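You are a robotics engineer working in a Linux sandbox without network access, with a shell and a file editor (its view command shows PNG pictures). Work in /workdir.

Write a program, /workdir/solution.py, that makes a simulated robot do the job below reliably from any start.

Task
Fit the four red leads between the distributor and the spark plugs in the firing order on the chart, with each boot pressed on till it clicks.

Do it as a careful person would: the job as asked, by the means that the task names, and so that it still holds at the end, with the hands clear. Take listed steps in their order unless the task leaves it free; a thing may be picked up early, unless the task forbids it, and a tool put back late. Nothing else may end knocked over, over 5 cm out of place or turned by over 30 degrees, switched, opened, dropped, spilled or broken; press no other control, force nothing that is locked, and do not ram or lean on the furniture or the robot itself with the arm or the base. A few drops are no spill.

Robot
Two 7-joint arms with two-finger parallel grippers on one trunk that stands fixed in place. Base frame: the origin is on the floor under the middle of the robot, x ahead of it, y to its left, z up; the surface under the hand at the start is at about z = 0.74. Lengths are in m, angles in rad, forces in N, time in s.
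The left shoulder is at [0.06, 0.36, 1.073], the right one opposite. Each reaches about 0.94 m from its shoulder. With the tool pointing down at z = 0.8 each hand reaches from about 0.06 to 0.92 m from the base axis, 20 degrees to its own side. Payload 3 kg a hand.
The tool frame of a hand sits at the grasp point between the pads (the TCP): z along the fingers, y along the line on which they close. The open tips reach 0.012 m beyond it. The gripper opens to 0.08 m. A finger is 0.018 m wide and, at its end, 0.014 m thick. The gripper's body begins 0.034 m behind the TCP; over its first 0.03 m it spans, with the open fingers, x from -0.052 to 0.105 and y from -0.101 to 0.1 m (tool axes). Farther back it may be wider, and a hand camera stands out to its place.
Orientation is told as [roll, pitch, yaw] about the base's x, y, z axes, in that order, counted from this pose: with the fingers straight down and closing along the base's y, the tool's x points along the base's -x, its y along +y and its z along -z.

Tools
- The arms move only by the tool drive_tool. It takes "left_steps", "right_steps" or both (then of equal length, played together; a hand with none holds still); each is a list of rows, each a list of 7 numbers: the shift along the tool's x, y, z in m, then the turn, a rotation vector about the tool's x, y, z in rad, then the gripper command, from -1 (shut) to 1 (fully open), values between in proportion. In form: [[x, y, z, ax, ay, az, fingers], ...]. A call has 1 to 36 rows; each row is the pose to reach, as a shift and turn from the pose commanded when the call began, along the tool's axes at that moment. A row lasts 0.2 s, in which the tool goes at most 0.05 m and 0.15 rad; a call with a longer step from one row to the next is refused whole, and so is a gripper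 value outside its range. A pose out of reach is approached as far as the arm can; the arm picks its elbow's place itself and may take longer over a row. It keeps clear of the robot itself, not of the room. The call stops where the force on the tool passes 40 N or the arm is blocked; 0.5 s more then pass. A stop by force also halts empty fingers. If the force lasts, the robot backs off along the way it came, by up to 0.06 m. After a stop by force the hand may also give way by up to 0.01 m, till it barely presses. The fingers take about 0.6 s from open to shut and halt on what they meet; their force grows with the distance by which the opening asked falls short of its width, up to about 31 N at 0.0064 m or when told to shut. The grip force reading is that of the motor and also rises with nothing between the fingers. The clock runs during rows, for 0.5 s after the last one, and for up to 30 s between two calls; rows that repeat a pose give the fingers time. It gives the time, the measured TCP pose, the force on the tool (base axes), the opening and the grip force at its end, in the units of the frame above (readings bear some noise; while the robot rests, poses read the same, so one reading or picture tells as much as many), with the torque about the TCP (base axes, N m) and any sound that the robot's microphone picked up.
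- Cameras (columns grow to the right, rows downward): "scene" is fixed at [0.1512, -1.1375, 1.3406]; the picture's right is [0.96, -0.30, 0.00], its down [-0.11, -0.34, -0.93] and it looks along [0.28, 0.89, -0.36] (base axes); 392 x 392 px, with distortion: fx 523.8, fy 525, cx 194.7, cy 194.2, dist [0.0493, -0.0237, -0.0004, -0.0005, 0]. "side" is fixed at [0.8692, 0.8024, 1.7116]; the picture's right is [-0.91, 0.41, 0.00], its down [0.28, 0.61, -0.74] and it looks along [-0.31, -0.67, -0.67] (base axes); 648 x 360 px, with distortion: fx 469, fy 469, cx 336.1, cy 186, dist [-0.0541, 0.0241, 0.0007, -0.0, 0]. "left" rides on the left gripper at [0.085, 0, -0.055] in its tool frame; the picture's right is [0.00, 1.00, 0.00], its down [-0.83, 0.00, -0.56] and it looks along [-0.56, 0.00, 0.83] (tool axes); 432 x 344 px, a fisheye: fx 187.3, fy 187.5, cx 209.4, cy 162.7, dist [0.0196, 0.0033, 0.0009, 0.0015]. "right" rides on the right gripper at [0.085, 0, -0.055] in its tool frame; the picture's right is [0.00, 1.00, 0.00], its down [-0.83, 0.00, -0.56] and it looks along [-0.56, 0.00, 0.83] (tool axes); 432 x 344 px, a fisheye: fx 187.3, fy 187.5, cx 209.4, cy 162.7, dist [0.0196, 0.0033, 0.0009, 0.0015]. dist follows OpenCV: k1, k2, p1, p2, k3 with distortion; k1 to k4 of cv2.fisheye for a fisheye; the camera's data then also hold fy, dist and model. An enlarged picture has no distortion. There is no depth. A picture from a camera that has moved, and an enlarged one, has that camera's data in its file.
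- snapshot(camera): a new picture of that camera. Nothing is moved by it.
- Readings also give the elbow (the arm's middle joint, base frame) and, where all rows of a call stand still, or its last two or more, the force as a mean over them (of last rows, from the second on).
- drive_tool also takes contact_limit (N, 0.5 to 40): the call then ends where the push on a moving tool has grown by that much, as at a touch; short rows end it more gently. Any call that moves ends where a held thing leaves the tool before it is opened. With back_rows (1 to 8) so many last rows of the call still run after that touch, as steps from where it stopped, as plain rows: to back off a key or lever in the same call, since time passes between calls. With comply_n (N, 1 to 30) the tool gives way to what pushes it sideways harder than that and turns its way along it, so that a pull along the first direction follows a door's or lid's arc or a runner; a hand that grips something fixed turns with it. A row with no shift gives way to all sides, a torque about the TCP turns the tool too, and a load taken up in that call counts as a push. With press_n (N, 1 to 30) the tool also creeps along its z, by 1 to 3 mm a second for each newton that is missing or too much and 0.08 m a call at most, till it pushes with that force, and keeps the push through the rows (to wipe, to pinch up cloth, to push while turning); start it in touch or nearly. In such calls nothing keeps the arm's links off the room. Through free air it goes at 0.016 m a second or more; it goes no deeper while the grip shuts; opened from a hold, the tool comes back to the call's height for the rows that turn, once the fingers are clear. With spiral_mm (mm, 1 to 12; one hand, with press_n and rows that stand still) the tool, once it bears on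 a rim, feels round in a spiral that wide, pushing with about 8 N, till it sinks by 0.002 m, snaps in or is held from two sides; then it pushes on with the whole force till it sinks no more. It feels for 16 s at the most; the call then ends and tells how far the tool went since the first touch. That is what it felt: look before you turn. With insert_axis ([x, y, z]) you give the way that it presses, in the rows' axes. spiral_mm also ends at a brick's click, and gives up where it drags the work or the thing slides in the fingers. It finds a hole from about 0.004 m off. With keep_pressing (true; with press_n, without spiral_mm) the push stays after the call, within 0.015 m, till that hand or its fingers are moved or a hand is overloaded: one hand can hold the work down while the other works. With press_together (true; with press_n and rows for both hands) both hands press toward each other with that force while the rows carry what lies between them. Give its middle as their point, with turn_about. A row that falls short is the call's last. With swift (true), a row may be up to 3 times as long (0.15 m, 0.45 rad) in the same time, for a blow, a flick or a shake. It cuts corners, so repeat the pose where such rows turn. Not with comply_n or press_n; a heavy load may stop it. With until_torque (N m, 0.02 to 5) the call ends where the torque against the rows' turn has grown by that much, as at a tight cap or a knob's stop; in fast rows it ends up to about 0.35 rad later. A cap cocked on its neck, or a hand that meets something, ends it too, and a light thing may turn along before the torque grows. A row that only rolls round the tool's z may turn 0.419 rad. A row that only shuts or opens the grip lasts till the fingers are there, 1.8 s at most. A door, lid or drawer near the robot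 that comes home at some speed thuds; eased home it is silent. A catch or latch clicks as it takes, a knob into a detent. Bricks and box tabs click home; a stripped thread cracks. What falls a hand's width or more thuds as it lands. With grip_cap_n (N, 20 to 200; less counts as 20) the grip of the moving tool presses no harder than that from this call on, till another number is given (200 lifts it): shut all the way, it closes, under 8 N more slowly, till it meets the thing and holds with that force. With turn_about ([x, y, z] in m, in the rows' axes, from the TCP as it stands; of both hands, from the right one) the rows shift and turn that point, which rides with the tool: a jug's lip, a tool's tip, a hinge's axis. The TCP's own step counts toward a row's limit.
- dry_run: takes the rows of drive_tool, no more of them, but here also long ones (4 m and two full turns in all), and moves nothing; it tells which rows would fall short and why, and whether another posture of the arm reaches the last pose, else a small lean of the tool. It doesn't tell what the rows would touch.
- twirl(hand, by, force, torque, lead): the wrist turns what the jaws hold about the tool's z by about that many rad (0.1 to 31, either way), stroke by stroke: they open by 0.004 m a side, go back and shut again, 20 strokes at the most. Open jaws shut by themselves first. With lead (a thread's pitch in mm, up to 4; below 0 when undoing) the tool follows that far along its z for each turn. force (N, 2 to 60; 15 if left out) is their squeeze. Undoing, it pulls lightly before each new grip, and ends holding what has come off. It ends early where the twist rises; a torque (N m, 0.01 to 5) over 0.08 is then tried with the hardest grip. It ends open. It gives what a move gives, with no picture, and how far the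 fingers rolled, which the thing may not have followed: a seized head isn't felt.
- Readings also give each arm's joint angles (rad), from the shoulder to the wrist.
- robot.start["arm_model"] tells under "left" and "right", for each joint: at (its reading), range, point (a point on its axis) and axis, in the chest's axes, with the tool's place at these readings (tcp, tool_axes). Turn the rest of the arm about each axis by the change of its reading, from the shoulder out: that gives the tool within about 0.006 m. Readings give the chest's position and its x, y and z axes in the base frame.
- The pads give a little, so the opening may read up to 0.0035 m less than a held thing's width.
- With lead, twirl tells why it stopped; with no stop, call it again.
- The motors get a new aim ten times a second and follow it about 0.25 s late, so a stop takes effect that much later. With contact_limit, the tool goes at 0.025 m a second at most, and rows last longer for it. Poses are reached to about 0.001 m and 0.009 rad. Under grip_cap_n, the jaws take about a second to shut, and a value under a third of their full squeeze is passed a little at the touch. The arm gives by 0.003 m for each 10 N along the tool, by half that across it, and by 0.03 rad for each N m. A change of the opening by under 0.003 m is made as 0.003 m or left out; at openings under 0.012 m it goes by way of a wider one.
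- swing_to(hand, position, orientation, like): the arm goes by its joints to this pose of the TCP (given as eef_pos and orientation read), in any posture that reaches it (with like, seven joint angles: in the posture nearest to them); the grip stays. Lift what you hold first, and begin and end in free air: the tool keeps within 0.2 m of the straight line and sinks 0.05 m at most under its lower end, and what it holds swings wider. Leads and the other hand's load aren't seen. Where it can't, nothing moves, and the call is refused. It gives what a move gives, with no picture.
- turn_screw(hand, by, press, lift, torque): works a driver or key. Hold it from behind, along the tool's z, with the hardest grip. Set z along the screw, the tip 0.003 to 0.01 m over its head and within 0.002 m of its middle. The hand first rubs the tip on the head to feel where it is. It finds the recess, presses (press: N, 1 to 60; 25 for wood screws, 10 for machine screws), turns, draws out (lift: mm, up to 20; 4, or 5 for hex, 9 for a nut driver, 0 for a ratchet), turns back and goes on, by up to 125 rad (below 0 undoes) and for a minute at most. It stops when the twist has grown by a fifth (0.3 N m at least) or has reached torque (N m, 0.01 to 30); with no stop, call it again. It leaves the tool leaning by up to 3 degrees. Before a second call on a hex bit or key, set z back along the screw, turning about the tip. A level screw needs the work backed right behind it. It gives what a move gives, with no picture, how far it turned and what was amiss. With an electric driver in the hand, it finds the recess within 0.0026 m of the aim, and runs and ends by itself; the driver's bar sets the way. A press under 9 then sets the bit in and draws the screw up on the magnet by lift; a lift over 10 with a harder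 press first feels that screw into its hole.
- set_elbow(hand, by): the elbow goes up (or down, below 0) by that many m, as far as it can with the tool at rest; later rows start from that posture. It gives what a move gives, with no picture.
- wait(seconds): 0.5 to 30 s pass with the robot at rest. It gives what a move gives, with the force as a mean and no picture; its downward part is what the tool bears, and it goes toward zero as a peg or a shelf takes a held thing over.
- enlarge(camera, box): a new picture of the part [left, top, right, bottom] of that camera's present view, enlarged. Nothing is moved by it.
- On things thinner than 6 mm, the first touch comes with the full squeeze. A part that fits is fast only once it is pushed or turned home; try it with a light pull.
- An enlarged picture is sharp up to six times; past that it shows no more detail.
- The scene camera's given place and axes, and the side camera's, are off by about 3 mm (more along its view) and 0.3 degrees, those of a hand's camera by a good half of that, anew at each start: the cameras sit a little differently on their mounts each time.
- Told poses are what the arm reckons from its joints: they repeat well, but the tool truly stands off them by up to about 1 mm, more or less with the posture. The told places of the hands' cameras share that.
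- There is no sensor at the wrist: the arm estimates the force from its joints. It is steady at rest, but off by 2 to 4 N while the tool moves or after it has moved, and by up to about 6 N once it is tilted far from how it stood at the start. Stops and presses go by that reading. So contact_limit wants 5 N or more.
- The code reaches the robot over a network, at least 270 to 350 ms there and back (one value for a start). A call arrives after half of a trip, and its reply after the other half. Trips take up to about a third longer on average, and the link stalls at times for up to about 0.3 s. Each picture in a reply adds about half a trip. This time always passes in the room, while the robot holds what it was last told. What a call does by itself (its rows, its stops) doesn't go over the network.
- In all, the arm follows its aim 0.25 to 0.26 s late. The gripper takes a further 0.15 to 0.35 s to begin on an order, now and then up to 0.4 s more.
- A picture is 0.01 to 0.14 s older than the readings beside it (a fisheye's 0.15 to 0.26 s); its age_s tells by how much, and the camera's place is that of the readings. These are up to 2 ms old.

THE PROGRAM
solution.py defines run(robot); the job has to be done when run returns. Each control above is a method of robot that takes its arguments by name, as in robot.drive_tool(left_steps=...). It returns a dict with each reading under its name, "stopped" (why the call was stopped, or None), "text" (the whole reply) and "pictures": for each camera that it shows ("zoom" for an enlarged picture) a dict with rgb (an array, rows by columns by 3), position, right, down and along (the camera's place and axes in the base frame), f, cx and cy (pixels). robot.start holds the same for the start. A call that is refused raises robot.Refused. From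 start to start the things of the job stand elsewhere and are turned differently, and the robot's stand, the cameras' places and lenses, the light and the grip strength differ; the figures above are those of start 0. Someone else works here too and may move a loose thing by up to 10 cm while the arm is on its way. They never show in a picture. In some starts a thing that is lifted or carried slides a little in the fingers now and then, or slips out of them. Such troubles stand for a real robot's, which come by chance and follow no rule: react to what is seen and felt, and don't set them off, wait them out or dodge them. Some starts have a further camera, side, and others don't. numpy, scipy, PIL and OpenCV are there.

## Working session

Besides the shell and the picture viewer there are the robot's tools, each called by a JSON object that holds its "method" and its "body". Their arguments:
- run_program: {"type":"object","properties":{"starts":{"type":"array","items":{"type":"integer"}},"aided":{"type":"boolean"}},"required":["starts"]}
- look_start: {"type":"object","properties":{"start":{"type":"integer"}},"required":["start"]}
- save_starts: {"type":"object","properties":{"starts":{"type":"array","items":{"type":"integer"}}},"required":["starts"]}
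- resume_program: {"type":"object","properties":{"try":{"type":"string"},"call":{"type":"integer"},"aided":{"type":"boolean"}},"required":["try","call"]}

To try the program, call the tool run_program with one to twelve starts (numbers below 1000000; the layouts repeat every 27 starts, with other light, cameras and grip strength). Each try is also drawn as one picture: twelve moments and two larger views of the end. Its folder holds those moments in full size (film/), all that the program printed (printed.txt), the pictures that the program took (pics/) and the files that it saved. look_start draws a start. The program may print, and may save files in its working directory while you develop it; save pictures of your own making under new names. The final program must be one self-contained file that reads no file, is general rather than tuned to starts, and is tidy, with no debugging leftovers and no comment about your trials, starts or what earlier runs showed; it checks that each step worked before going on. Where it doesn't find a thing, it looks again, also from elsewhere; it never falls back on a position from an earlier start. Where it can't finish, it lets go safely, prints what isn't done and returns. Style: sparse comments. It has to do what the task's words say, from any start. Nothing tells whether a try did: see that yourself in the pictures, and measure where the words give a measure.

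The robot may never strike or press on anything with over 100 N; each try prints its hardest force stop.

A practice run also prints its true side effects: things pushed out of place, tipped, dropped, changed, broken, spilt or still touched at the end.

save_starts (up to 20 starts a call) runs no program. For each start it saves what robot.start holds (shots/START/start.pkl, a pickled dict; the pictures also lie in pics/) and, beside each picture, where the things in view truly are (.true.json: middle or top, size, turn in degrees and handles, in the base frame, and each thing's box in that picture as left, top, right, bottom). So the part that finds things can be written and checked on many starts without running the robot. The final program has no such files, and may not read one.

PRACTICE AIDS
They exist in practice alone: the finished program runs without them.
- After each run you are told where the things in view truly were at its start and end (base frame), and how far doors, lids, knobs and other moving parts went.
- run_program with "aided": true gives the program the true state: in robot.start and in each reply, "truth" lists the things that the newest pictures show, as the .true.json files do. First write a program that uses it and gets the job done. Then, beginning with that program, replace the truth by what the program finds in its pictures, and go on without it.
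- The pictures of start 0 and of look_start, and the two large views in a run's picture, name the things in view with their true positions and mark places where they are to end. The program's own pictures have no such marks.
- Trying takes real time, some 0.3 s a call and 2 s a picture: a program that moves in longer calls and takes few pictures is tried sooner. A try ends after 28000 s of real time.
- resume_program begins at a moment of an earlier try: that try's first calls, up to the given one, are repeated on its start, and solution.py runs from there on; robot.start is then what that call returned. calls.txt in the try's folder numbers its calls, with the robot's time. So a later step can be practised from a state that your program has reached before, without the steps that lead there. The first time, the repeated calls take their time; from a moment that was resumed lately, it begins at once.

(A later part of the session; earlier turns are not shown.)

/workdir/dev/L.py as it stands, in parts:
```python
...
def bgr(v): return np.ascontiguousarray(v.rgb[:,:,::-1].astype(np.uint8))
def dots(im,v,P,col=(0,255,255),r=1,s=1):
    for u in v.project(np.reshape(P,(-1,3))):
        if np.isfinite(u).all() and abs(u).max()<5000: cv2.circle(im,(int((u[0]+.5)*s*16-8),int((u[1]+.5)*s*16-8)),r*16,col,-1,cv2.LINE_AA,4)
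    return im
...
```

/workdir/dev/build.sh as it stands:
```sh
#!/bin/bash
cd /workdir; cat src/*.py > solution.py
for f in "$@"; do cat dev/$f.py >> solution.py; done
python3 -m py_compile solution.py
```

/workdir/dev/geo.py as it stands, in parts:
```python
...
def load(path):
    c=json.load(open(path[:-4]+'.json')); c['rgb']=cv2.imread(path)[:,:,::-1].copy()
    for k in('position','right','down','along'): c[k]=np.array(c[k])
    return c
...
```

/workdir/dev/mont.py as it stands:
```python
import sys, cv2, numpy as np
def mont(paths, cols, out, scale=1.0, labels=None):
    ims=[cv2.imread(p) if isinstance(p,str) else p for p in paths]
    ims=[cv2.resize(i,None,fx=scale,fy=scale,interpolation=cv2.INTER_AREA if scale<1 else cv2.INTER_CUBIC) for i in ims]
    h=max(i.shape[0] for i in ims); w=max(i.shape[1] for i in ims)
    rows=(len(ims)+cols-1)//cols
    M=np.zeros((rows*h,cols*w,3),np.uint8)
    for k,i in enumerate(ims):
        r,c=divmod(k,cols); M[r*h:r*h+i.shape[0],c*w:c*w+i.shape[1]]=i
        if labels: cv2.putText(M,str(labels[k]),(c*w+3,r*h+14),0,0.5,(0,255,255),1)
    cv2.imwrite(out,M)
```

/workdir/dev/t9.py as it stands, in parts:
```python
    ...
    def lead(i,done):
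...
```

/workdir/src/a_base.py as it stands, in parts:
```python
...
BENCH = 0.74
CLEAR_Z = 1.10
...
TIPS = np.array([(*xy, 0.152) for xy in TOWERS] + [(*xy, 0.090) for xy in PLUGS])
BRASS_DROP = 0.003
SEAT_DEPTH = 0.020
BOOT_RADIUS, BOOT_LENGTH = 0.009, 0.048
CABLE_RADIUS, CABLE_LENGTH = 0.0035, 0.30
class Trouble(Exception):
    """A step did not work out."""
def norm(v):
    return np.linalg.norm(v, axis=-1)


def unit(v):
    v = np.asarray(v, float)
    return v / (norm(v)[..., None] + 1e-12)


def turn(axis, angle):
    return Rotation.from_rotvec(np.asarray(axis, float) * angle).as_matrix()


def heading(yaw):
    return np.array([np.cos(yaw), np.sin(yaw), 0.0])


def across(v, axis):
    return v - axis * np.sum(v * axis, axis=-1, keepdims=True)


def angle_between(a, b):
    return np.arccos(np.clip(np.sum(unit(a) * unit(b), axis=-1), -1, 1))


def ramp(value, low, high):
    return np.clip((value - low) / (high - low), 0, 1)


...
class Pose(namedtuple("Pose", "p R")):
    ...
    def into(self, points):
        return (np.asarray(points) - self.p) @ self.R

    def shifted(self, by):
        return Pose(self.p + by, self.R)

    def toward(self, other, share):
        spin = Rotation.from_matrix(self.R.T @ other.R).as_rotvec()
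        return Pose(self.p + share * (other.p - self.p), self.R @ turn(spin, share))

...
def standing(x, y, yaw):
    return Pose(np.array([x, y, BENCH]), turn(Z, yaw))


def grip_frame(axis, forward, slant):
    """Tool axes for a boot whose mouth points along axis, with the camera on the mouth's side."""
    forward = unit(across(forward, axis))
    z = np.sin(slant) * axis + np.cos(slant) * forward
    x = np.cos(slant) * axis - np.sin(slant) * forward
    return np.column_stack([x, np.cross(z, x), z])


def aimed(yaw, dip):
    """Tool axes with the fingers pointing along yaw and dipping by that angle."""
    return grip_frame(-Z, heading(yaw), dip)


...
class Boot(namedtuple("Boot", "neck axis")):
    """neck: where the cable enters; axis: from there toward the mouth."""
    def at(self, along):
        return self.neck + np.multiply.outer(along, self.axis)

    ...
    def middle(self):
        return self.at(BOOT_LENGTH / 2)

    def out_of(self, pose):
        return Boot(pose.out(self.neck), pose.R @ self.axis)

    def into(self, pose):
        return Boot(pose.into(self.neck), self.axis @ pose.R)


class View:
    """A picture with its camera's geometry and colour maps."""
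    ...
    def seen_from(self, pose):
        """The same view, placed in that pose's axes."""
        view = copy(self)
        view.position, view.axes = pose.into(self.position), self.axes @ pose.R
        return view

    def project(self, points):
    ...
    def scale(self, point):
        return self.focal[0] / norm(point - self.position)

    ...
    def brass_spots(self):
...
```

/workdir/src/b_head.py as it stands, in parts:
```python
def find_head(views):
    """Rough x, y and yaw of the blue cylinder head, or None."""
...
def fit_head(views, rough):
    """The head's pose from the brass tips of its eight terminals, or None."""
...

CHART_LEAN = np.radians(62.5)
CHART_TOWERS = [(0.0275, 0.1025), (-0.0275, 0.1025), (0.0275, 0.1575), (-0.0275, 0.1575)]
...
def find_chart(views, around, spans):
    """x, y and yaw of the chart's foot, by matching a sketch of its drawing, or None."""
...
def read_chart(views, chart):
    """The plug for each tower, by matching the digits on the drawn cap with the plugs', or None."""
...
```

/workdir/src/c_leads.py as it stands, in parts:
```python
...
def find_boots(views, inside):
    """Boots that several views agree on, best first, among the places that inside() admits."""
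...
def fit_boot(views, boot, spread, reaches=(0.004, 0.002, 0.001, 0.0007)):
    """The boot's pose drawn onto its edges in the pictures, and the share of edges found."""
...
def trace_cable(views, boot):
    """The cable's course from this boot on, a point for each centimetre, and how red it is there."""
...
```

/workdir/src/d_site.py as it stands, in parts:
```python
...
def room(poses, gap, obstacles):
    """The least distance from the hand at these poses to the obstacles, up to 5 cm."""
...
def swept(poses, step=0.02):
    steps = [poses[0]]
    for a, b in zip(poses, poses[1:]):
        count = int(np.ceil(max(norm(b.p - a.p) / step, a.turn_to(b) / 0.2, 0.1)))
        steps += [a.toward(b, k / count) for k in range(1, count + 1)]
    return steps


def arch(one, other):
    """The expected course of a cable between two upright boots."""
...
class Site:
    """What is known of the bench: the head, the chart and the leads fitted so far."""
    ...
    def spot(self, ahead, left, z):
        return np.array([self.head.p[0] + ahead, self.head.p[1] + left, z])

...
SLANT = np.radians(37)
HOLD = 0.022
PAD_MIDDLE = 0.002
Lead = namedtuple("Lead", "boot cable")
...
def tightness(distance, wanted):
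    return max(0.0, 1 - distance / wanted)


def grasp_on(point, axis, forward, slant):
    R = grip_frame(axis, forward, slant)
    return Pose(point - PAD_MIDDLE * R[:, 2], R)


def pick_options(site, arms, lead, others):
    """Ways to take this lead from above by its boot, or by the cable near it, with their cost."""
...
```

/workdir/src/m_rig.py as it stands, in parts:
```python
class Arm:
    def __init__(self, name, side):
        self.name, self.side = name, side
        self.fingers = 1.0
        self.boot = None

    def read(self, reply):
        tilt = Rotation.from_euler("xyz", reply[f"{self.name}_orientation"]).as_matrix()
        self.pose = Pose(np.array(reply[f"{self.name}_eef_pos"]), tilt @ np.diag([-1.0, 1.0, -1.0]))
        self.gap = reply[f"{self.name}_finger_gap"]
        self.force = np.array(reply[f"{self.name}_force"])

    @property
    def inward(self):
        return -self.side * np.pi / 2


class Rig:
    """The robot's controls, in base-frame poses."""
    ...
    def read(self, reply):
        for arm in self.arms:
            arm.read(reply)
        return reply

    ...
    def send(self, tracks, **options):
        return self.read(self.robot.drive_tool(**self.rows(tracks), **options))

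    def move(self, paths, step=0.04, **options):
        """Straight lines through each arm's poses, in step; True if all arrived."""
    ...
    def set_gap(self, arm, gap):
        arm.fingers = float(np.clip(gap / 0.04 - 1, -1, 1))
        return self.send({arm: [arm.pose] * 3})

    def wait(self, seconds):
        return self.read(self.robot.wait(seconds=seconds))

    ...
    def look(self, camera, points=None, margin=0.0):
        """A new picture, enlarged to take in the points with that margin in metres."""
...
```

```bash
cd /workdir; cat > src/e_stance.py <<'E'
CARRY_Z = 1.12
READY = SEAT_DEPTH + 0.008
RELEASE_GAP = 0.027
GOOD_GRIP = Boot(PAD_MIDDLE * Z - HOLD * np.array([np.cos(SLANT), 0, np.sin(SLANT)]),
                 np.array([np.cos(SLANT), 0, np.sin(SLANT)]))

Stance = namedtuple("Stance", "cost terminal yaw")


def slant_of(held):
    return np.arctan2(held.axis[2], held.axis[0])


def is_good(held):
    """Whether a boot held like this, in tool axes, can be pressed on."""
    pad = PAD_MIDDLE * Z - held.neck
    return (abs(slant_of(held) - SLANT) < 0.17 and 0.014 < pad @ held.axis < 0.028
            and norm(across(pad, held.axis)) < 0.007)


def holding(held, boot, yaw):
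    """The hand's pose that stands the boot it holds upright there, facing along yaw."""
    R = grip_frame(-Z, heading(yaw), 0) @ grip_frame(held.axis, Z, 0).T
    return Pose(boot.mouth - R @ held.mouth, R)


def approach(held, seat, yaw):
    """Hand poses on the way to a seat: overhead, behind it, just over the tip, and home."""
    home = holding(held, seat, yaw)
    behind = home.shifted((READY + 0.035) * Z - 0.05 * heading(yaw))
    return [behind.shifted((CARRY_Z - behind.p[2]) * Z), behind, home.shifted(READY * Z), home]


def stretch(arm, pose):
    """From 0 to 1: how near the arm is to the end of its reach."""
    return ramp(norm(pose.out(-0.21 * Z) - arm.shoulder), 0.70, 0.76)


def stances(site, arm, terminal, held):
    """The directions from which this arm can serve the terminal, best first."""
    hard, soft = site.hard(but=terminal), site.soft()
    hard = hard[norm(hard[:, :2] - site.tips[terminal, :2]) < 0.42]
    options = []
    for swing in np.radians(np.arange(-130, 101, 5)):
        yaw = arm.inward - arm.side * swing
        poses = approach(held, site.seat(terminal), yaw)
        far = max(stretch(arm, pose) for pose in poses)
        if far < 1 and room(poses[2:], RELEASE_GAP, hard) > -0.001:
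            path = swept(poses)
            cost = (4 * tightness(room(path, RELEASE_GAP, hard), 0.008) ** 2 + 0.5 * far
                    + 0.5 * tightness(room(path, RELEASE_GAP, soft), 0.01) + 0.12 * swing ** 2)
            options.append(Stance(cost, terminal, yaw))
    return sorted(options)


E
cat > src/r_job.py <<'E'
LEAN = np.radians(45)
SHOW_Z = 1.24


class Job:
    def __init__(self, robot):
        self.rig = Rig(robot)
        self.site = None

    def go(self, paths, **options):
        if not self.rig.move(paths, **options):
            raise Trouble("an arm did not get where it was sent")

    def watch_pose(self, arm, ahead=0.0, aside=0.2):
        return Pose(self.site.spot(ahead, arm.side * aside, CLEAR_Z), aimed(arm.inward, np.radians(100)))

    def park_pose(self, arm):
        return Pose(self.site.spot(-0.03, arm.side * 0.36, CLEAR_Z + 0.05), aimed(arm.inward, np.radians(80)))

    def survey_site(self):
        rig = self.rig
        for ahead, dip in ((0.38, 70), (0.32, 85), (0.46, 75)):
            rig.move({arm: [Pose(np.array([ahead, arm.side * 0.2, CARRY_Z]), aimed(0, np.radians(dip)))]
                      for arm in rig.arms})
            wide = [rig.look(arm.name) for arm in rig.arms]
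            rough = find_head(wide)
            if rough is None:
                continue
            head = standing(*rough)
            sheets = [rig.look(arm.name, head.out([0.26, 0, 0.12]), 0.26) for arm in rig.arms]
            chart = find_chart(wide, [rough[0] + 0.25, rough[1], 0], [0.15, 0.25, 0.4])
            wiring = chart is not None and read_chart(sheets, standing(*chart))
            if not wiring:
                continue
            tips = [rig.look(arm.name, head.out(TIPS), 0.03) for arm in rig.arms]
            self.site = Site(head, standing(*chart), wiring)
            rig.move({arm: [self.watch_pose(arm, -0.09)] for arm in rig.arms})
            tips += [rig.look(arm.name, head.out(TIPS[TIPS[:, 1] * arm.side > -0.03]), 0.03) for arm in rig.arms]
            head = fit_head(tips, rough)
            if head:
                return Site(head, standing(*chart), wiring)
        raise Trouble("the engine or its chart could not be made out")

    def find_leads(self):
        """The loose boots, each with its cable."""
        rig, site = self.rig, self.site
        views = {arm: [] for arm in rig.arms}
        for ahead in (-0.09, 0.09):
            self.go({arm: [self.watch_pose(arm, ahead)] for arm in rig.arms})
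            for arm in rig.arms:
                views[arm].append(rig.look(arm.name, site.spot(-0.02, arm.side * 0.19, BENCH), 0.22))
        record("leads", views=sum(views.values(), []), site=site) #D
        boots = []
        for _, boot in sorted(sum((find_boots(pair, site.is_open) for pair in views.values()), []),
                              key=lambda found: -found[0]):
            if all(norm(boot.middle - other.middle) > 0.016 for other in boots):
                boots.append(boot)
        leads = []
        for boot in boots:
            cable, red = trace_cable(sum(views.values(), []), boot)
            if red[:15].mean() > 0.5:
                leads.append(Lead(boot, cable))
        return leads

    def pick(self, leads):
        """Takes a lead off the bench; gives the arm that holds it."""
        rig, site = self.rig, self.site
        options = [option for lead in leads for option in pick_options(site, rig.arms, lead, leads)]
        if not options:
            raise Trouble("no loose lead was found that a hand can take")
        grasp = min(options, key=lambda option: option.cost)
        arm, pose, boot = grasp.arm, grasp.pose, grasp.lead.boot
        note("pick", len(leads), arm.name, grasp.cost, grasp.along, np.degrees(slant_of(boot.into(pose))), "err", boot_error(boot)) #D
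        arm.fingers = fingers_for(grasp.gap)
        self.go({arm: [pose.shifted((CLEAR_Z - pose.p[2]) * Z), pose.shifted(0.13 * Z)],
                 rig.other(arm): [self.park_pose(rig.other(arm))]})
        views = [rig.look(arm.name, boot.middle, 0.06)]
        self.go({arm: [pose.shifted(0.04 * Z)]})
        views.append(rig.look(arm.name, boot.middle, 0.05))
        record("close", views=views, boot=boot) #D
        found, share = fit_boot(views, boot, [0.003, 0.003, 0.001, 0.08, 0.08, 0.03])
        note("close", share, "err", boot_error(found)) #D
        if share < 0.3:
            raise Trouble("the lead is no longer where it was seen")
        pose = pose.shifted(across(found.middle - boot.middle, Z))
        rig.move({arm: [pose.shifted(0.03 * Z), pose]}, contact_limit=8)
        if norm(arm.pose.p - pose.p) > 0.005:
            raise Trouble("the fingers met something on the way down")
        self.shut(arm, grasp.along > 0)
        held = found.into(arm.pose)
        arm.boot = Boot(held.neck * [1, 0, 1], unit(held.axis * [1, 0, 1]))
        self.go({arm: [arm.pose.shifted((SHOW_Z - 0.08 - arm.pose.p[2]) * Z)]}, step=0.025)
        return arm

    def shut(self, arm, on_boot=True):
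        self.rig.set_gap(arm, 0)
        width = 2 * (BOOT_RADIUS if on_boot else CABLE_RADIUS)
        note("shut", arm.name, arm.gap) #D
        if not width - 0.004 < arm.gap < width + 0.002:
            raise Trouble("the fingers did not close on the lead")

    def measure_grip(self, arm, views):
        """Updates how the boot sits in the hand, from the earlier views and a new one."""
        view = self.rig.look(arm.name, arm.pose.out(arm.boot.at(0.028)), 0.032)
        views.append(view.seen_from(arm.pose))
        record("grip", views=views[-1:], boot=arm.boot, pose=arm.pose) #D
        boot, share = fit_boot(views, arm.boot, [0.004, 0.001, 0.004, 0.1, 0.02, 0.1])
        note("grip", arm.name, share, np.degrees(slant_of(boot)), "err", boot_error(boot.out_of(arm.pose), arm.pose)) #D
        if share > 0.3:
            arm.boot = boot

    def catch(self, holder, yaws, middle, toward):
        """The holder lets the lead hang toward the other hand, which takes the free boot."""
        rig, catcher = self.rig, self.rig.other(holder)
        neck = np.append(middle[:2], SHOW_Z) - 0.1 * toward
        lean = turn(np.cross(Z, toward), LEAN)
        shown = holding(holder.boot, Boot(np.zeros(3), -Z), yaws[holder])
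        catcher.fingers = fingers_for(0.06)
        self.go({holder: [Pose(neck + lean @ shown.p, lean @ shown.R)], catcher: [self.park_pose(catcher)]}, step=0.025)
        expected = neck + 0.21 * toward - 0.17 * Z
        forward = heading(yaws[catcher])
        aside = np.cross(Z, forward)
        views = []
        for offset in np.array([-0.06, 0.06]) + 0.06 * (aside @ toward):
            eye = expected - 0.08 * forward + offset * aside + 0.12 * Z
            self.go({catcher: [Pose(eye, aimed(yaws[catcher], np.radians(85)))]})
            rig.wait(1.0)
            views.append(rig.look(catcher.name, expected, 0.1))
        record("hang", views=views, expected=expected, neck=neck, toward=toward, extra=[rig.look(holder.name, expected, 0.1)]) #D
        found = find_boots(views, lambda points: norm(points - expected) < 0.12)
        found = [(1, true_boot(expected))] #D
        if not found:
            raise Trouble("the free end of the lead was not found")
        boot = found[0][1]
        note("hang", "off", (boot.middle - neck) @ toward, (boot.middle - neck) @ np.cross(Z, toward), (boot.middle - neck)[2], np.degrees(angle_between(boot.axis, -Z))) #D
        pose = grasp_on(boot.at(HOLD), boot.axis, forward, SLANT)
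        self.go({catcher: [pose.shifted(-0.09 * pose.R[:, 2]), pose.shifted(-0.05 * pose.R[:, 2])]})
        views.append(rig.look(catcher.name, boot.middle, 0.045))
        record("near", views=views[-1:], boot=boot) #D
        self.go({catcher: [pose]}, step=0.02)
        self.shut(catcher)
        catcher.boot = GOOD_GRIP
        self.measure_grip(catcher, [])

    def let_go(self, arm, gap):
        self.rig.set_gap(arm, gap)
        arm.boot = None

    def grip_both(self, holder, plan):
        """Leaves a boot well held in each hand, with the cable untwisted for the planned stances."""
        rig, site = self.rig, self.site
        if not is_good(holder.boot):
            self.catch(holder, {arm: arm.inward for arm in rig.arms}, site.spot(0, 0, 0), heading(holder.inward))
            self.let_go(holder, 0.06)
            self.go({holder: [holder.pose.shifted(-0.06 * holder.pose.R[:, 2]), self.park_pose(holder)]})
            holder = rig.other(holder)
        mine, other = (site.tips[plan[arm].terminal] for arm in (holder, rig.other(holder)))
        self.catch(holder, {arm: plan[arm].yaw for arm in rig.arms}, (mine + other) / 2, unit(across(other - mine, Z)))

    def path(self, arm, stance, tip=None):
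        seat = self.site.seat(stance.terminal)
        if tip is not None:
            seat = Boot(seat.neck + tip - self.site.tips[stance.terminal], -Z)
        return approach(arm.boot, seat, stance.yaw)

    def press_on(self, arm, stance):
        """From behind the terminal: sights its tip, presses the boot on till it clicks and lets go."""
        rig, site = self.rig, self.site
        tip = site.tips[stance.terminal]
        grips, sights = [], [rig.look(arm.name, tip, 0.025)]
        self.measure_grip(arm, grips)
        self.go({arm: [self.path(arm, stance)[2].shifted(0.006 * Z)]}, step=0.02)
        sights.append(rig.look(arm.name, tip, 0.025))
        self.measure_grip(arm, grips)
        record("tip", views=sights, tip=tip) #D
        seen = find_tip(sights, tip)
        note("tip", stance.terminal, seen - tip) #D
        _, behind, ready, home = self.path(arm, stance, seen)
        self.go({arm: [ready, home.shifted((SEAT_DEPTH + 0.002) * Z)]}, step=0.005)
        reply = rig.send({arm: [arm.pose] * 3}, press_n=12, spiral_mm=4, insert_axis=(-Z @ arm.pose.R).tolist())
        note("spiral", arm.pose.p - home.p, arm.force, reply["text"][-230:]) #D
        for beyond in (0.002, 0.004, 0.006):
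            goal = Pose(np.append(arm.pose.p[:2], home.p[2] - beyond), arm.pose.R)
            reply = rig.send({arm: [arm.pose.toward(goal, k / 4) for k in (1, 2, 3, 4, 4)]})
            note("push", arm.pose.p - home.p, arm.force, "snap" in reply["text"], reply["stopped"]) #D
            if "snap" in reply["text"]:
                break
        else:
            raise Trouble("the boot did not click")
        self.go({arm: [arm.pose.shifted(0.002 * Z)]})
        self.let_go(arm, RELEASE_GAP)
        site.seated.add(stance.terminal)
        self.go({arm: [arm.pose.shifted(-0.03 * arm.pose.R[:, 2]), behind]}, step=0.015)

    def fit_lead(self, pair):
        rig, site = self.rig, self.site
        ends = dict(zip(rig.arms, sorted(pair, key=lambda terminal: -site.tips[terminal, 1])))
        plan = {arm: stances(site, arm, ends[arm], GOOD_GRIP)[0] for arm in rig.arms}
        note("plan", [(s.terminal, round(np.degrees(s.yaw)), round(s.cost, 1)) for s in plan.values()]) #D
        self.grip_both(self.pick(self.find_leads()), plan)
        self.go({arm: self.path(arm, plan[arm])[:2] for arm in rig.arms}, step=0.025)
        for arm in sorted(rig.arms, key=lambda arm: -ends[arm]):
            self.press_on(arm, plan[arm])
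            self.go({arm: [self.path_top(arm), self.park_pose(arm)]})
        site.cables[pair] = arch(*(site.seat(terminal).neck for terminal in pair))

    def path_top(self, arm):
        return arm.pose.shifted((CARRY_Z - arm.pose.p[2]) * Z)

    def run(self):
        self.site = site = self.survey_site()
        for pair in sorted(site.wiring, key=lambda pair: (-TIPS[pair[0], 0], abs(TIPS[pair[1], 1]))):
            self.fit_lead(pair)
            record("fitted", views=[self.rig.look("scene", site.spot(0, 0, 0.87), 0.22)]) #D


def run(robot):
    try:
        Job(robot).run()
    except Trouble as trouble:
        print("Not done:", trouble)
E
python3 - <<'E'
p='/workdir/src/m_rig.py'; s=open(p).read()
s=s.replace("""class Arm:
    def __init__(self, name, side):
        self.name, self.side = name, side
""","""def fingers_for(gap):
    return float(np.clip(gap / 0.04 - 1, -1, 1))


class Arm:
    def __init__(self, name, side):
        self.name, self.side = name, side
        self.shoulder = np.array([0.06, side * 0.36, 1.073])
""")
s=s.replace("arm.fingers = float(np.clip(gap / 0.04 - 1, -1, 1))","arm.fingers = fingers_for(gap)")
open(p,'w').write(s)
p='/workdir/src/b_head.py'; s=open(p).read()
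s=s.replace("""CHART_LEAN = np""",'''def find_tip(views, expected):
    """The top of a terminal, from its brass in several views."""
    centre = expected - BRASS_DROP * Z
    normal, pull = 0.003 * np.eye(3), 0.003 * centre
    for view in views:
        miss, index = view.brass_spots.query(view.project(centre))
        if miss / view.scale(centre) < 0.008:
            ray = view.ray(view.brass_spots.data[index])
            square = np.eye(3) - np.outer(ray, ray)
            normal, pull = normal + square, pull + square @ view.position
    return np.linalg.solve(normal, pull) + BRASS_DROP * Z


CHART_LEAN = np''',1)
open(p,'w').write(s)
E
cat > dev/hook.py <<'E'


import pickle as _pk, time as _tm
_LOG=[]; _ST={'truth':[], 't':0}
def _fmt(v):
    if isinstance(v,np.ndarray): return '['+' '.join(f'{x*1000:.1f}' if abs(v).max()<0.2 else f'{x:.2f}' for x in v.ravel())+']'
    if isinstance(v,float): return f'{v:.3g}'
    return str(v)
def note(*a):
    with open('notes.txt','a') as f: f.write(f"{_ST['t']:.0f} c{_ST.get('n',0)} "+' '.join(map(_fmt,a))+'\n')
def _slim(v):
    if isinstance(v,View):
        return ('V',dict(rgb=cv2.imencode('.png',np.clip(v.rgb,0,255).astype(np.uint8))[1],hidden=np.packbits(v.hidden),**{k:getattr(v,k) for k in('size','position','axes','focal','centre','model','dist')},truth=getattr(v,'truth',None)))
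    if isinstance(v,list): return [_slim(x) for x in v]
    if isinstance(v,Boot): return ('B',*v)
    if isinstance(v,Pose): return ('P',*v)
    if isinstance(v,Site): return ('S',tuple(v.head),tuple(v.chart),v.wiring,set(v.seated),dict(v.cables))
    return v
def record(tag,**kw):
    with open('log.pkl','ab') as f: _pk.dump((tag,{k:_slim(v) for k,v in kw.items()},_ST['truth']),f)
def true_boots(truth):
    ends=[np.array(l['corners'])[k] for l in truth if l['name']=='red plug lead' for k in (0,2)]
    out=[]
    for b in truth:
        if b['name']=='lead boot':
            m=np.array(b['centre']); e=min(ends,key=lambda e:abs(norm(e-m)-0.022)) if ends else m+0.022*Z
            a=unit(m-e) if abs(norm(e-m)-0.022)<0.004 else np.full(3,np.nan)
            out.append((Boot(m-0.022*a,a),m,b['tilt']))
    return out
def true_boot(p):
    return min(true_boots(_ST['truth']),key=lambda b:norm(b[1]-p))[0]
def boot_error(boot,pose=None):
    tb=true_boots(_ST['truth'])
    if not tb: return '-'
    b,m,t=min(tb,key=lambda b:norm(b[1]-boot.middle)); e=boot.at(0.022)-m
    return _fmt(e if pose is None else e@pose.R)+f' tilt {np.degrees(np.arccos(min(1,abs(boot.axis[2])))):.0f}/{min(t,180-t)}'
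class _Proxy:
    def __init__(s,r): s.r=r; s.start=r.start
    def __getattr__(s,n):
        def call(**kw):
            r=getattr(s.r,n)(**kw); _ST['n']=_ST.get('n',0)+1
            if 't' in r: _ST['t']=r['t']
            if r.get('pictures') and 'truth' in r:
                new=r['truth']; _ST['truth']=new+[b for b in _ST['truth'] if _ST.get('tt')==_ST['t'] and all(b['centre']!=c['centre'] for c in new)]; _ST['tt']=_ST['t']
            if n in('drive_tool','swing_to') and (r['stopped'] and 'spiral_mm' not in kw or 'out of reach' in r['text'] or 'would meet' in r['text']):
                note('!!',r['stopped'],[l for l in r['text'].split('\n') if 'reach' in l or 'meet' in l])
            return r
        return call
_look=Rig.look
def _look2(s,*a,**k):
    v=_look(s,*a,**k); v.truth=_ST['truth']; return v
Rig.look=_look2
_run=run
def run(robot): _run(_Proxy(robot))
E
cat >> dev/L.py <<'E'
exec(open('/workdir/dev/hook.py').read().split('class _Proxy')[0])
def _fat(v):
    if isinstance(v,list): return [_fat(x) for x in v]
    if isinstance(v,tuple) and v and isinstance(v[0],str):
        if v[0]=='V':
            w=View.__new__(View); w.__dict__.update(v[1]); w.rgb=cv2.imdecode(w.rgb,1).astype(np.float32); w.hidden=np.unpackbits(w.hidden)[:w.rgb[...,0].size].reshape(w.rgb.shape[:2]); return w
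        if v[0]=='B': return Boot(*v[1:])
        if v[0]=='P': return Pose(*v[1:])
        if v[0]=='S':
            s=Site(Pose(*v[1]),Pose(*v[2]),v[3]); s.seated=v[4]; s.cables=v[5]; return s
    return v
def logs(pat,*tags):
    for f in sorted(glob.glob(f'/workdir/runs/{pat}/log.pkl')+glob.glob(f'/workdir/runs/{pat}/*/log.pkl')):
        with open(f,'rb') as fh:
            i=0
            while True:
                try: tag,kw,truth=pickle.load(fh)
                except EOFError: break
                if tag in tags:
                    d={k:_fat(v) for k,v in kw.items()}; d.update(tag=tag,truth=truth,run=f.split('/')[3].replace('start',''),i=i); i+=1
                    yield type('E',(),d)
E
dev/build.sh hook; cd dev; python3 t4.py | cut -c1-150 | head -12
```

```text
0 [ 0.5516 -0.0515] -0.003 [4, 4, 4, 4, 4, 4, 4, 4] chart [ 0.7507 -0.1422 -0.0576] [ 0.0008 -0.0057  0.0297] [(0, 4), (1, 5), (2, 6), (3, 7)] 0.1 0.5
1 [ 0.5475 -0.0488] 0.001 [4, 4, 4, 4, 4, 4, 4, 4] chart [ 0.7408 -0.0838  0.0074] [-0.0077 -0.0025  0.0249] [(0, 4), (1, 5), (2, 6), (3, 7)] 0.1 0.4
2 [0.4003 0.    ] 0.002 [4, 4, 4, 4, 4, 3, 2, 4] chart [ 0.6066 -0.0029 -0.1372] [-0.0005  0.001  -0.0324] [(0, 4), (1, 5), (2, 6), (3, 7)] 0.1 0.4
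3 [0.4006 0.0001] 0.003 [3, 3, 4, 4, 3, 3, 4, 3] chart [ 0.621   0.0334 -0.1273] [ 0.0008 -0.0013 -0.0051] [(0, 4), (1, 5), (2, 6), (3, 7)] 0.1 0.4
6 [0.5997 0.0009] 0.001 [4, 4, 4, 4, 4, 4, 4, 4] chart [0.8201 0.0676 0.0374] None [(0, 4), (1, 5), (2, 6), (3, 7)] 0.1 0.4
7 [ 0.549  -0.0516] -0.001 [4, 4, 4, 4, 4, 4, 4, 4] chart [ 0.7483 -0.0162 -0.0569] [-0.0064 -0.0039  0.0129] [(0, 4), (1, 5), (2, 6), (3, 7)] 0.1 0.4
12 [ 0.5487 -0.0509] -0.002 [4, 4, 4, 4, 4, 4, 4, 4] chart [ 0.7887  0.0015 -0.1058] None [(0, 4), (1, 5), (2, 6), (3, 7)] 0.1 0.4
13 [ 0.5523 -0.0496] 0.004 [4, 4, 4, 4, 4, 4, 4, 4] chart [ 0.7673  0.0428 -0.0196] [-0.0022 -0.0008 -0.0021] [(0, 4), (1, 5), (2, 6), (3, 7)] 0.1 0.4
16 [ 0.5509 -0.0509] 0.0 [4, 4, 4, 4, 4, 4, 4, 4] chart [ 0.7572 -0.0129 -0.0868] [-0.0027 -0.0024  0.0004] [(0, 4), (1, 5), (2, 6), (3, 7)] 0.1 0.4
19 [ 0.5511 -0.0529] -0.003 [4, 4, 4, 4, 4, 4, 4, 4] chart [ 0.7661 -0.0871 -0.0683] [-0.0046 -0.0039  0.0015] [(0, 4), (1, 5), (2, 6), (3, 7)] 0.1 0.
20 [ 0.5507 -0.0479] 0.002 [4, 4, 4, 4, 4, 4, 4, 4] chart [ 0.7848  0.0354 -0.2802] [-0.004  -0.0006 -0.0184] [(0, 4), (1, 5), (2, 6), (3, 7)] 0.1 0.4
21 [ 0.5521 -0.0509] 0.003 [4, 4, 4, 4, 3, 3, 4, 3] chart [ 0.7808 -0.0827  0.0112] None [(0, 4), (1, 5), (2, 6), (3, 7)] 0.1 0.4
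```

{"method": "run_program", "body": {"starts": [0,3,9], "aided": true}}

```text
start 0: the program ran to its end; ended at 30 s after 20 calls; force stops 0; side effects: none; picture: runs/015_start0/film.png
truly, at the start (base frame, m): red plug lead middle [0.435, 0.021, 0.744]; lead boot middle [0.454, 0.192, 0.749], turned -8.0 degrees; lead boot middle [0.421, -0.15, 0.749], turned -105.0 degrees; red plug lead middle [0.454, -0.1, 0.744]; lead boot middle [0.473, 0.071, 0.749], turned 24.0 degrees; lead boot middle [0.432, -0.271, 0.749], turned 149.0 degrees; red plug lead middle [0.641, -0.094, 0.744]; lead boot middle [0.641, 0.078, 0.749], turned -5.0 degrees; lead boot middle [0.641, -0.266, 0.749], turned -8.0 degrees; red plug lead middle [0.683, -0.099, 0.744]; lead boot middle [0.685, 0.073, 0.749], turned -6.0 degrees; lead boot middle [0.68, -0.271, 0.749], turned -176.0 degrees; firing order chart middle [0.846, -0.145, 0.873], turned -95.0 degrees
truly, at the end (base frame, m): red plug lead middle [0.435, 0.021, 0.744]; lead boot middle [0.454, 0.192, 0.749], turned -8.0 degrees; lead boot middle [0.421, -0.15, 0.749], turned -105.0 degrees; red plug lead middle [0.454, -0.1, 0.744]; lead boot middle [0.473, 0.071, 0.749], turned 24.0 degrees; lead boot middle [0.432, -0.271, 0.749], turned 149.0 degrees; red plug lead middle [0.641, -0.094, 0.744]; lead boot middle [0.641, 0.078, 0.749], turned -5.0 degrees; lead boot middle [0.641, -0.266, 0.749], turned -8.0 degrees; red plug lead middle [0.683, -0.099, 0.744]; lead boot middle [0.685, 0.073, 0.749], turned -6.0 degrees; lead boot middle [0.68, -0.271, 0.749], turned -176.0 degrees; firing order chart middle [0.846, -0.145, 0.873], turned -95.0 degrees; leaflet middle [0.621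, -0.69, 0.873], turned 90.0 degrees
Not done: the lead is no longer where it was seen

start 3: the program ran to its end; ended at 203 s after 116 calls; force stops 0; side effects: ht boot1b is still touched; picture: runs/015_start3/film.png
truly, at the start (base frame, m): red plug lead middle [0.298, 0.088, 0.744]; lead boot middle [0.316, 0.259, 0.749], turned -7.0 degrees; lead boot middle [0.284, -0.083, 0.749], turned 0.0 degrees; red plug lead middle [0.271, -0.001, 0.744]; lead boot middle [0.289, 0.17, 0.749], turned 12.0 degrees; lead boot middle [0.254, -0.172, 0.749], turned 179.0 degrees; red plug lead middle [0.504, 0.113, 0.744]; lead boot middle [0.512, 0.285, 0.749], turned -7.0 degrees; lead boot middle [0.497, -0.059, 0.749], turned -10.0 degrees; red plug lead middle [0.565, 0.029, 0.744]; lead boot middle [0.567, 0.201, 0.749], turned -6.0 degrees; lead boot middle [0.563, -0.143, 0.749], turned -176.0 degrees; firing order chart middle [0.716, 0.023, 0.873], turned -97.0 degrees; brown mailer right lid wing middle [0.722, -0.442, 0.741], turned to 0.0 degrees (shut 90.0, open 0.0); bearing shell carton middle [0.9, -0.25, 0.75], turned 176.0 degrees; brown mailer right back ear middle [0.821, -0.431, 0.741], turned to 0.0 degrees (shut 90.0, open 0.0)
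truly, at the end (base frame, m): red plug lead middle [0.434, -0.079, 1.182]; lead boot middle [0.461, -0.006, 1.038], turned -76.0 degrees; lead boot middle [0.391, -0.201, 1.225], turned -153.0 degrees; red plug lead middle [0.271, -0.001, 0.744]; lead boot middle [0.289, 0.17, 0.749], turned 12.0 degrees; lead boot middle [0.254, -0.172, 0.749], turned 168.0 degrees; red plug lead middle [0.407, -0.043, 0.953]; lead boot middle [0.422, 0.023, 0.895], turned -107.0 degrees; lead boot middle [0.4, -0.085, 0.834], turned -89.0 degrees; red plug lead middle [0.565, 0.029, 0.744]; lead boot middle [0.567, 0.201, 0.749], turned -6.0 degrees; lead boot middle [0.563, -0.143, 0.749], turned -176.0 degrees; firing order chart middle [0.716, 0.023, 0.873], turned -97.0 degrees
truly, parts that move: brown mailer right lid wing turns from 90 (shut) to 0 (open) degrees: 0 at the start, 0 to 0 on the way, 0 at the end; brown mailer right back ear turns from 90 (shut) to 0 (open) degrees: 0 at the start, 0 to 0 on the way, 0 at the end
Not done: an arm did not get where it was sent

start 9: the program ran to its end; ended at 163 s after 93 calls; force stops 0; side effects: none; picture: runs/015_start9/film.png
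truly, at the start (base frame, m): red plug lead middle [0.397, -0.065, 0.744]; lead boot middle [0.398, 0.107, 0.749], turned -5.0 degrees; lead boot middle [0.397, -0.237, 0.749], turned -8.0 degrees; red plug lead middle [0.445, -0.139, 0.744]; lead boot middle [0.435, 0.032, 0.749], turned -2.0 degrees; lead boot middle [0.455, -0.311, 0.749], turned -172.0 degrees; red plug lead middle [0.652, 0.078, 0.744]; lead boot middle [0.63, 0.248, 0.749], turned 3.0 degrees; lead boot middle [0.674, -0.093, 0.749], turned 0.0 degrees; red plug lead middle [0.691, -0.095, 0.744]; lead boot middle [0.686, 0.077, 0.749], turned -4.0 degrees; lead boot middle [0.697, -0.267, 0.749], turned -174.0 degrees
truly, at the end (base frame, m): red plug lead middle [0.389, -0.062, 0.744]; lead boot middle [0.398, 0.11, 0.749], turned -5.0 degrees; lead boot middle [0.397, -0.233, 0.749], turned -174.0 degrees; red plug lead middle [0.445, -0.139, 0.744]; lead boot middle [0.435, 0.032, 0.749], turned -2.0 degrees; lead boot middle [0.455, -0.311, 0.749], turned -172.0 degrees; red plug lead middle [0.652, 0.078, 0.744]; lead boot middle [0.63, 0.248, 0.749], turned 3.0 degrees; lead boot middle [0.674, -0.093, 0.749], turned 0.0 degrees; red plug lead middle [0.559, -0.095, 0.953]; lead boot middle [0.572, -0.028, 0.895], turned -91.0 degrees; lead boot middle [0.55, -0.135, 0.835], turned -111.0 degrees; firing order chart middle [0.84, 0.0, 0.873], turned -94.0 degrees; leaflet middle [0.621, -0.69, 0.873], turned 90.0 degrees
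truly, parts that move: brown mailer right lid wing turns from 90 (shut) to 0 (open) degrees: 0 at the start, 0 to 0 on the way, 0 at the end; brown mailer right back ear turns from 90 (shut) to 0 (open) degrees: 0 at the start, 0 to 0 on the way, 0 at the end; brown mailer tuck flap turns from 90 (shut) to 0 (open) degrees: -0 at the start, -0 to -0 on the way, -0 at the end
Not done: an arm did not get where it was sent
```

```bash
cd /workdir; ls runs/015_start3; for k in 0 3 9; do echo == $k; cut -c1-330 runs/015_start$k/notes.txt; done
```

```text
calls.txt
film
film.png
log.pkl
notes.txt
pics
printed.txt
solution.py
== 0
10 c10 plan [(2, -90, np.float64(0.0)), (6, 90, np.float64(0.0))]
16 c16 pick 21 left 0.556 0.022 37 err [-2.5 24.3 78.0] tilt 77/90
29 c20 close 0.261 err [-1.5 19.6 78.1] tilt 78/90
== 3
9 c10 plan [(2, -90, np.float64(0.0)), (6, 90, np.float64(0.0))]
15 c16 pick 19 left 0.719 0.022 35.3 err [-4.5 -3.0 2.5] tilt 88/90
28 c20 close 0.591 err [-2.0 -3.1 1.4] tilt 89/90
32 c22 shut left 0.0169
48 c31 hang off 0.198 -0.00355 -0.194 18.4
56 c35 shut right 0.0176
56 c36 grip right 0.818 40.7 err [0.8 0.0 0.1] tilt 15/16
73 c46 hang off 0.19 0.0138 -0.201 16.2
81 c50 shut left 0.0176
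81 c51 grip left 0.913 38.2 err [-0.6 0.7 -2.3] tilt 15/15
86 c54 grip right 1 38.9 err [-0.0 -0.5 -2.0] tilt 2/2
89 c57 grip right 0.69 39 err [-1.5 0.1 -0.4] tilt 1/1
89 c57 tip 6 [-0.7 2.7 1.4]
97 c59 spiral [-0.0 -1.5 3.4] [0.80 1.30 -4.40]  position: [0.0001, -0.0, 1.0733]
chest axes: [[1.0, 0.0, 0.0], [0.0, 1.0, 0.0001], [0.0, -0.0001, 1.0]]
stopped in row 3 (right hand): it sank and bears again, or is held from two sides; the commanded pose is now the measured one
98 c60 push [0.2 -1.2 2.7] [0.20 0.90 11.30] False None
100 c61 push [0.2 -1.6 -1.4] [0.40 -0.30 20.90] True None
110 c67 grip left 1 37.2 err [-0.5 1.3 -1.3] tilt 1/0
112 c70 grip left 1 39.3 err [-2.5 1.4 0.8] tilt 2/1
112 c70 tip 2 [0.3 3.1 1.0]
120 c72 spiral [-0.1 -3.1 11.5] [0.40 3.40 0.50] t position: [0.0001, -0.0, 1.0733]
chest axes: [[1.0, 0.0, 0.0], [0.0, 1.0, 0.0001], [0.0, -0.0001, 1.0]]
stopped in row 3 (left hand): it sank and bears again, or is held from two sides; the commanded pose is now the measured one
122 c73 push [0.2 -4.1 1.6] [0.50 1.80 9.60] False None
124 c74 push [0.0 -4.2 -2.1] [-3.10 0.50 15.10] True None
134 c79 plan [(3, -185, np.float64(0.6)), (7, 40, np.float64(0.1))]
140 c85 pick 17 left 0.93 0.022 2.37e-12 err [-2.6 -3.2 -2.7] tilt 89/90
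153 c89 close 0.875 err [-0.2 -2.8 -0.8] tilt 88/90
158 c91 shut left 0.0174
173 c100 hang off 0.195 -0.00164 -0.199 16.2
181 c104 shut right 0.0176
181 c105 grip right 0.826 40.9 err [-0.4 -0.6 0.4] tilt 12/16
199 c115 hang off 0.187 -0.0355 -0.204 12
203 c116 !! None ['left hand out of reach, approached as far as the arm can: row 7 (row 7: the arm is stretched; short by 0.004 m and 0.035 rad)']
== 9
10 c10 plan [(2, -90, np.float64(0.0)), (6, 90, np.float64(0.0))]
15 c16 pick 19 right 0.802 0.022 -3.31e-12 err [-4.4 0.3 0.8] tilt 88/90
29 c20 close 0.784 err [0.3 0.4 0.5] tilt 90/90
34 c22 shut right 0.0175
49 c31 hang off 0.197 -0.00305 -0.196 15.9
57 c35 shut left 0.0175
57 c36 grip left 1 36.9 err [-1.5 2.0 -1.6] tilt 16/16
73 c46 hang off 0.191 0.00653 -0.202 16.2
81 c50 shut right 0.0178
81 c51 grip right 0.5 39.2 err [0.3 -1.3 0.4] tilt 14/15
86 c54 grip right 0.917 38.5 err [-1.3 -1.2 -1.3] tilt 1/1
89 c57 grip right 1 38 err [-2.5 -0.9 -1.1] tilt 1/0
89 c57 tip 6 [-0.4 -1.8 2.2]
97 c59 spiral [0.0 2.5 3.6] [-2.00 1.10 -2.30] chest position: [0.0001, -0.0001, 1.073]
chest axes: [[1.0, 0.0, 0.0], [0.0, 1.0, 0.0], [0.0, 0.0, 1.0]]
stopped in row 3 (right hand): it sank and bears again, or is held from two sides; the commanded pose is now the measured one
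99 c60 push [0.1 2.4 3.5] [-6.50 -0.30 11.30] False None
100 c61 push [0.2 2.5 -0.9] [-8.60 0.20 21.60] True None
110 c67 grip left 1 36.8 err [-1.7 2.1 -1.3] tilt 0/0
113 c70 grip left 0.821 36.9 err [-2.2 2.6 -0.3] tilt 0/0
113 c70 tip 2 [-0.3 6.3 2.6]
123 c72 spiral [1.3 -5.9 9.6] [1.90 0.80 -1.60] osition: [-0.0001, -0.0001, 1.073]
chest axes: [[1.0, 0.0, -0.0001], [0.0, 1.0, 0.0], [0.0001, 0.0, 1.0]]
stopped in row 3 (left hand): it sank and bears again, or is held from two sides; the commanded pose is now the measured one
125 c73 push [1.5 -6.3 1.9] [0.20 2.20 8.70] False None
127 c74 push [1.4 -6.3 -1.9] [-1.00 2.10 11.80] False None
128 c75 push [1.4 -6.5 -3.5] [-3.60 2.90 19.40] True None
138 c80 plan [(3, 5, np.float64(1.2)), (7, 40, np.float64(0.1))]
144 c86 pick 14 left 0.836 0.022 36.5 err [8.0 -5.0 8.0] tilt 71/90
156 c90 close 0.443 err [2.8 -5.0 5.7] tilt 68/90
162 c92 shut left 0.0168
163 c93 !! stopped in row 3 (left hand): the held thing left the tool; the commanded pose is now the measured one []
```

View /workdir/runs/015_start3/film.png

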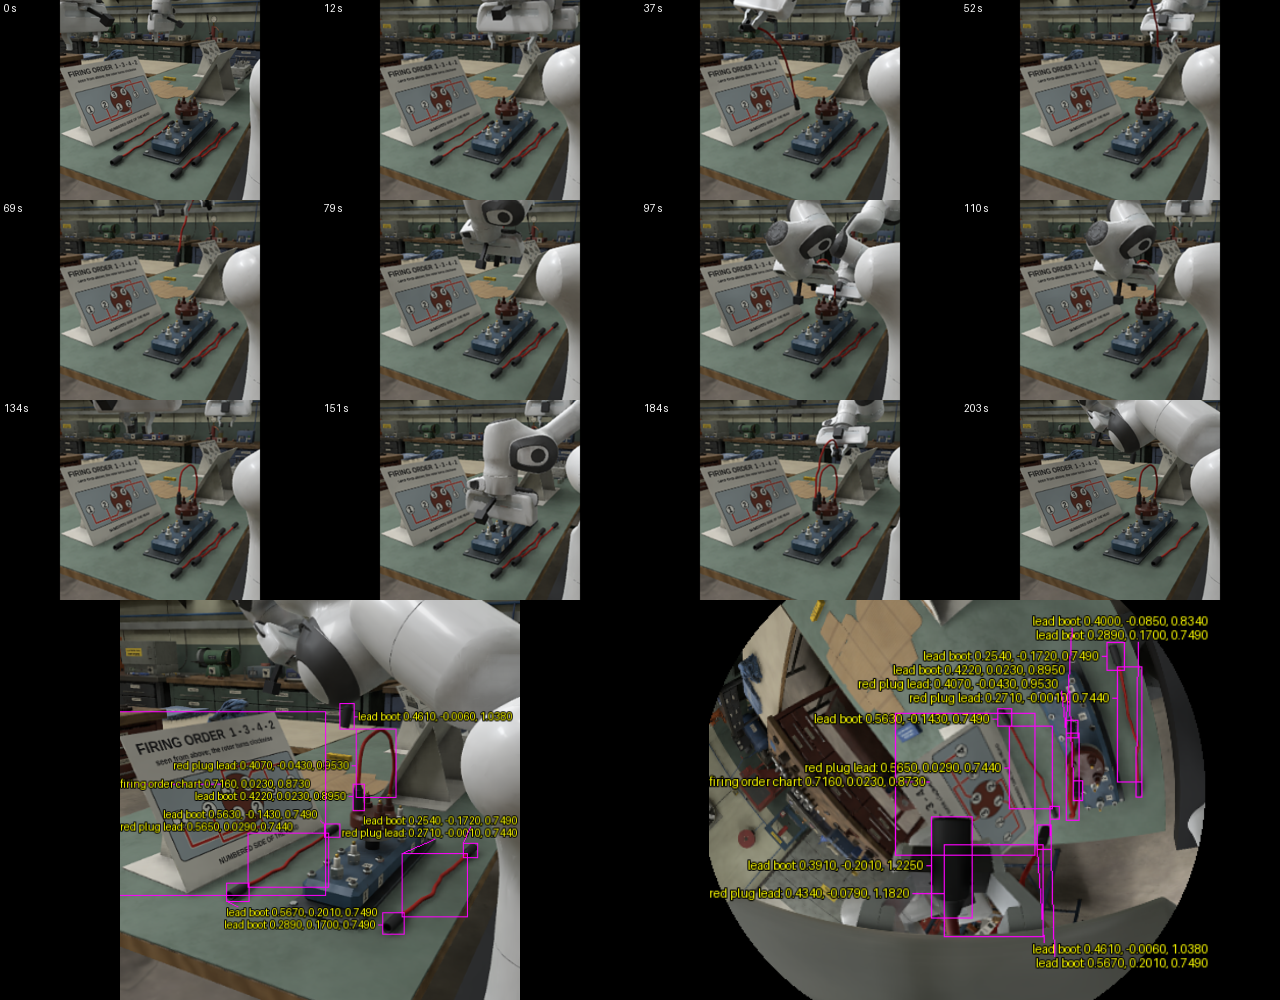

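```bash
cd /workdir/dev; cat > v1.py <<'E'
from L import *
ims=[]
for e in logs('015*','leads'):
    if e.i>0 and '_9' not in e.run or '_3' in e.run: continue
    print(e.run,[round(v.focal[0]) for v in e.views])
    for pair in (e.views[:2],e.views[2:]):
        F=find_boots(pair,e.site.is_open); _ST['truth']=sum((v.truth for v in e.views),[])
        for s,b in F: print(f'  {s:.2f}',boot_error(b))
        for v in pair:
            im=np.where(v.hidden[...,None]>0,bgr(v)//2+np.uint8([60,0,60]),bgr(v))
            for s,b in F: dots(im,v,b.at(np.linspace(0,0.048,5)))
            ims.append(im)
    break
mont(ims,4,'m1.png')
ims=[]
for e in logs('015*','tip'):
    for v in e.views:
        im=bgr(v); dots(im,v,e.tip-0.003*Z,(255,0,255),2)
        for s in v.brass_spots.data: cv2.circle(im,(int(s[0]),int(s[1])),2,(0,255,0),-1)
        ims.append(im)
mont(ims,4,'m2.png')
E
python3 v1.py
```

```text
015_0 [311, 308, 314, 306]Traceback (most recent call last):
  File "/workdir/dev/v1.py", line 7, in <module>
    F=find_boots(pair,e.site.is_open); _ST['truth']=sum((v.truth for v in e.views),[])
                                       ^^^
NameError: name '_ST' is not defined
```

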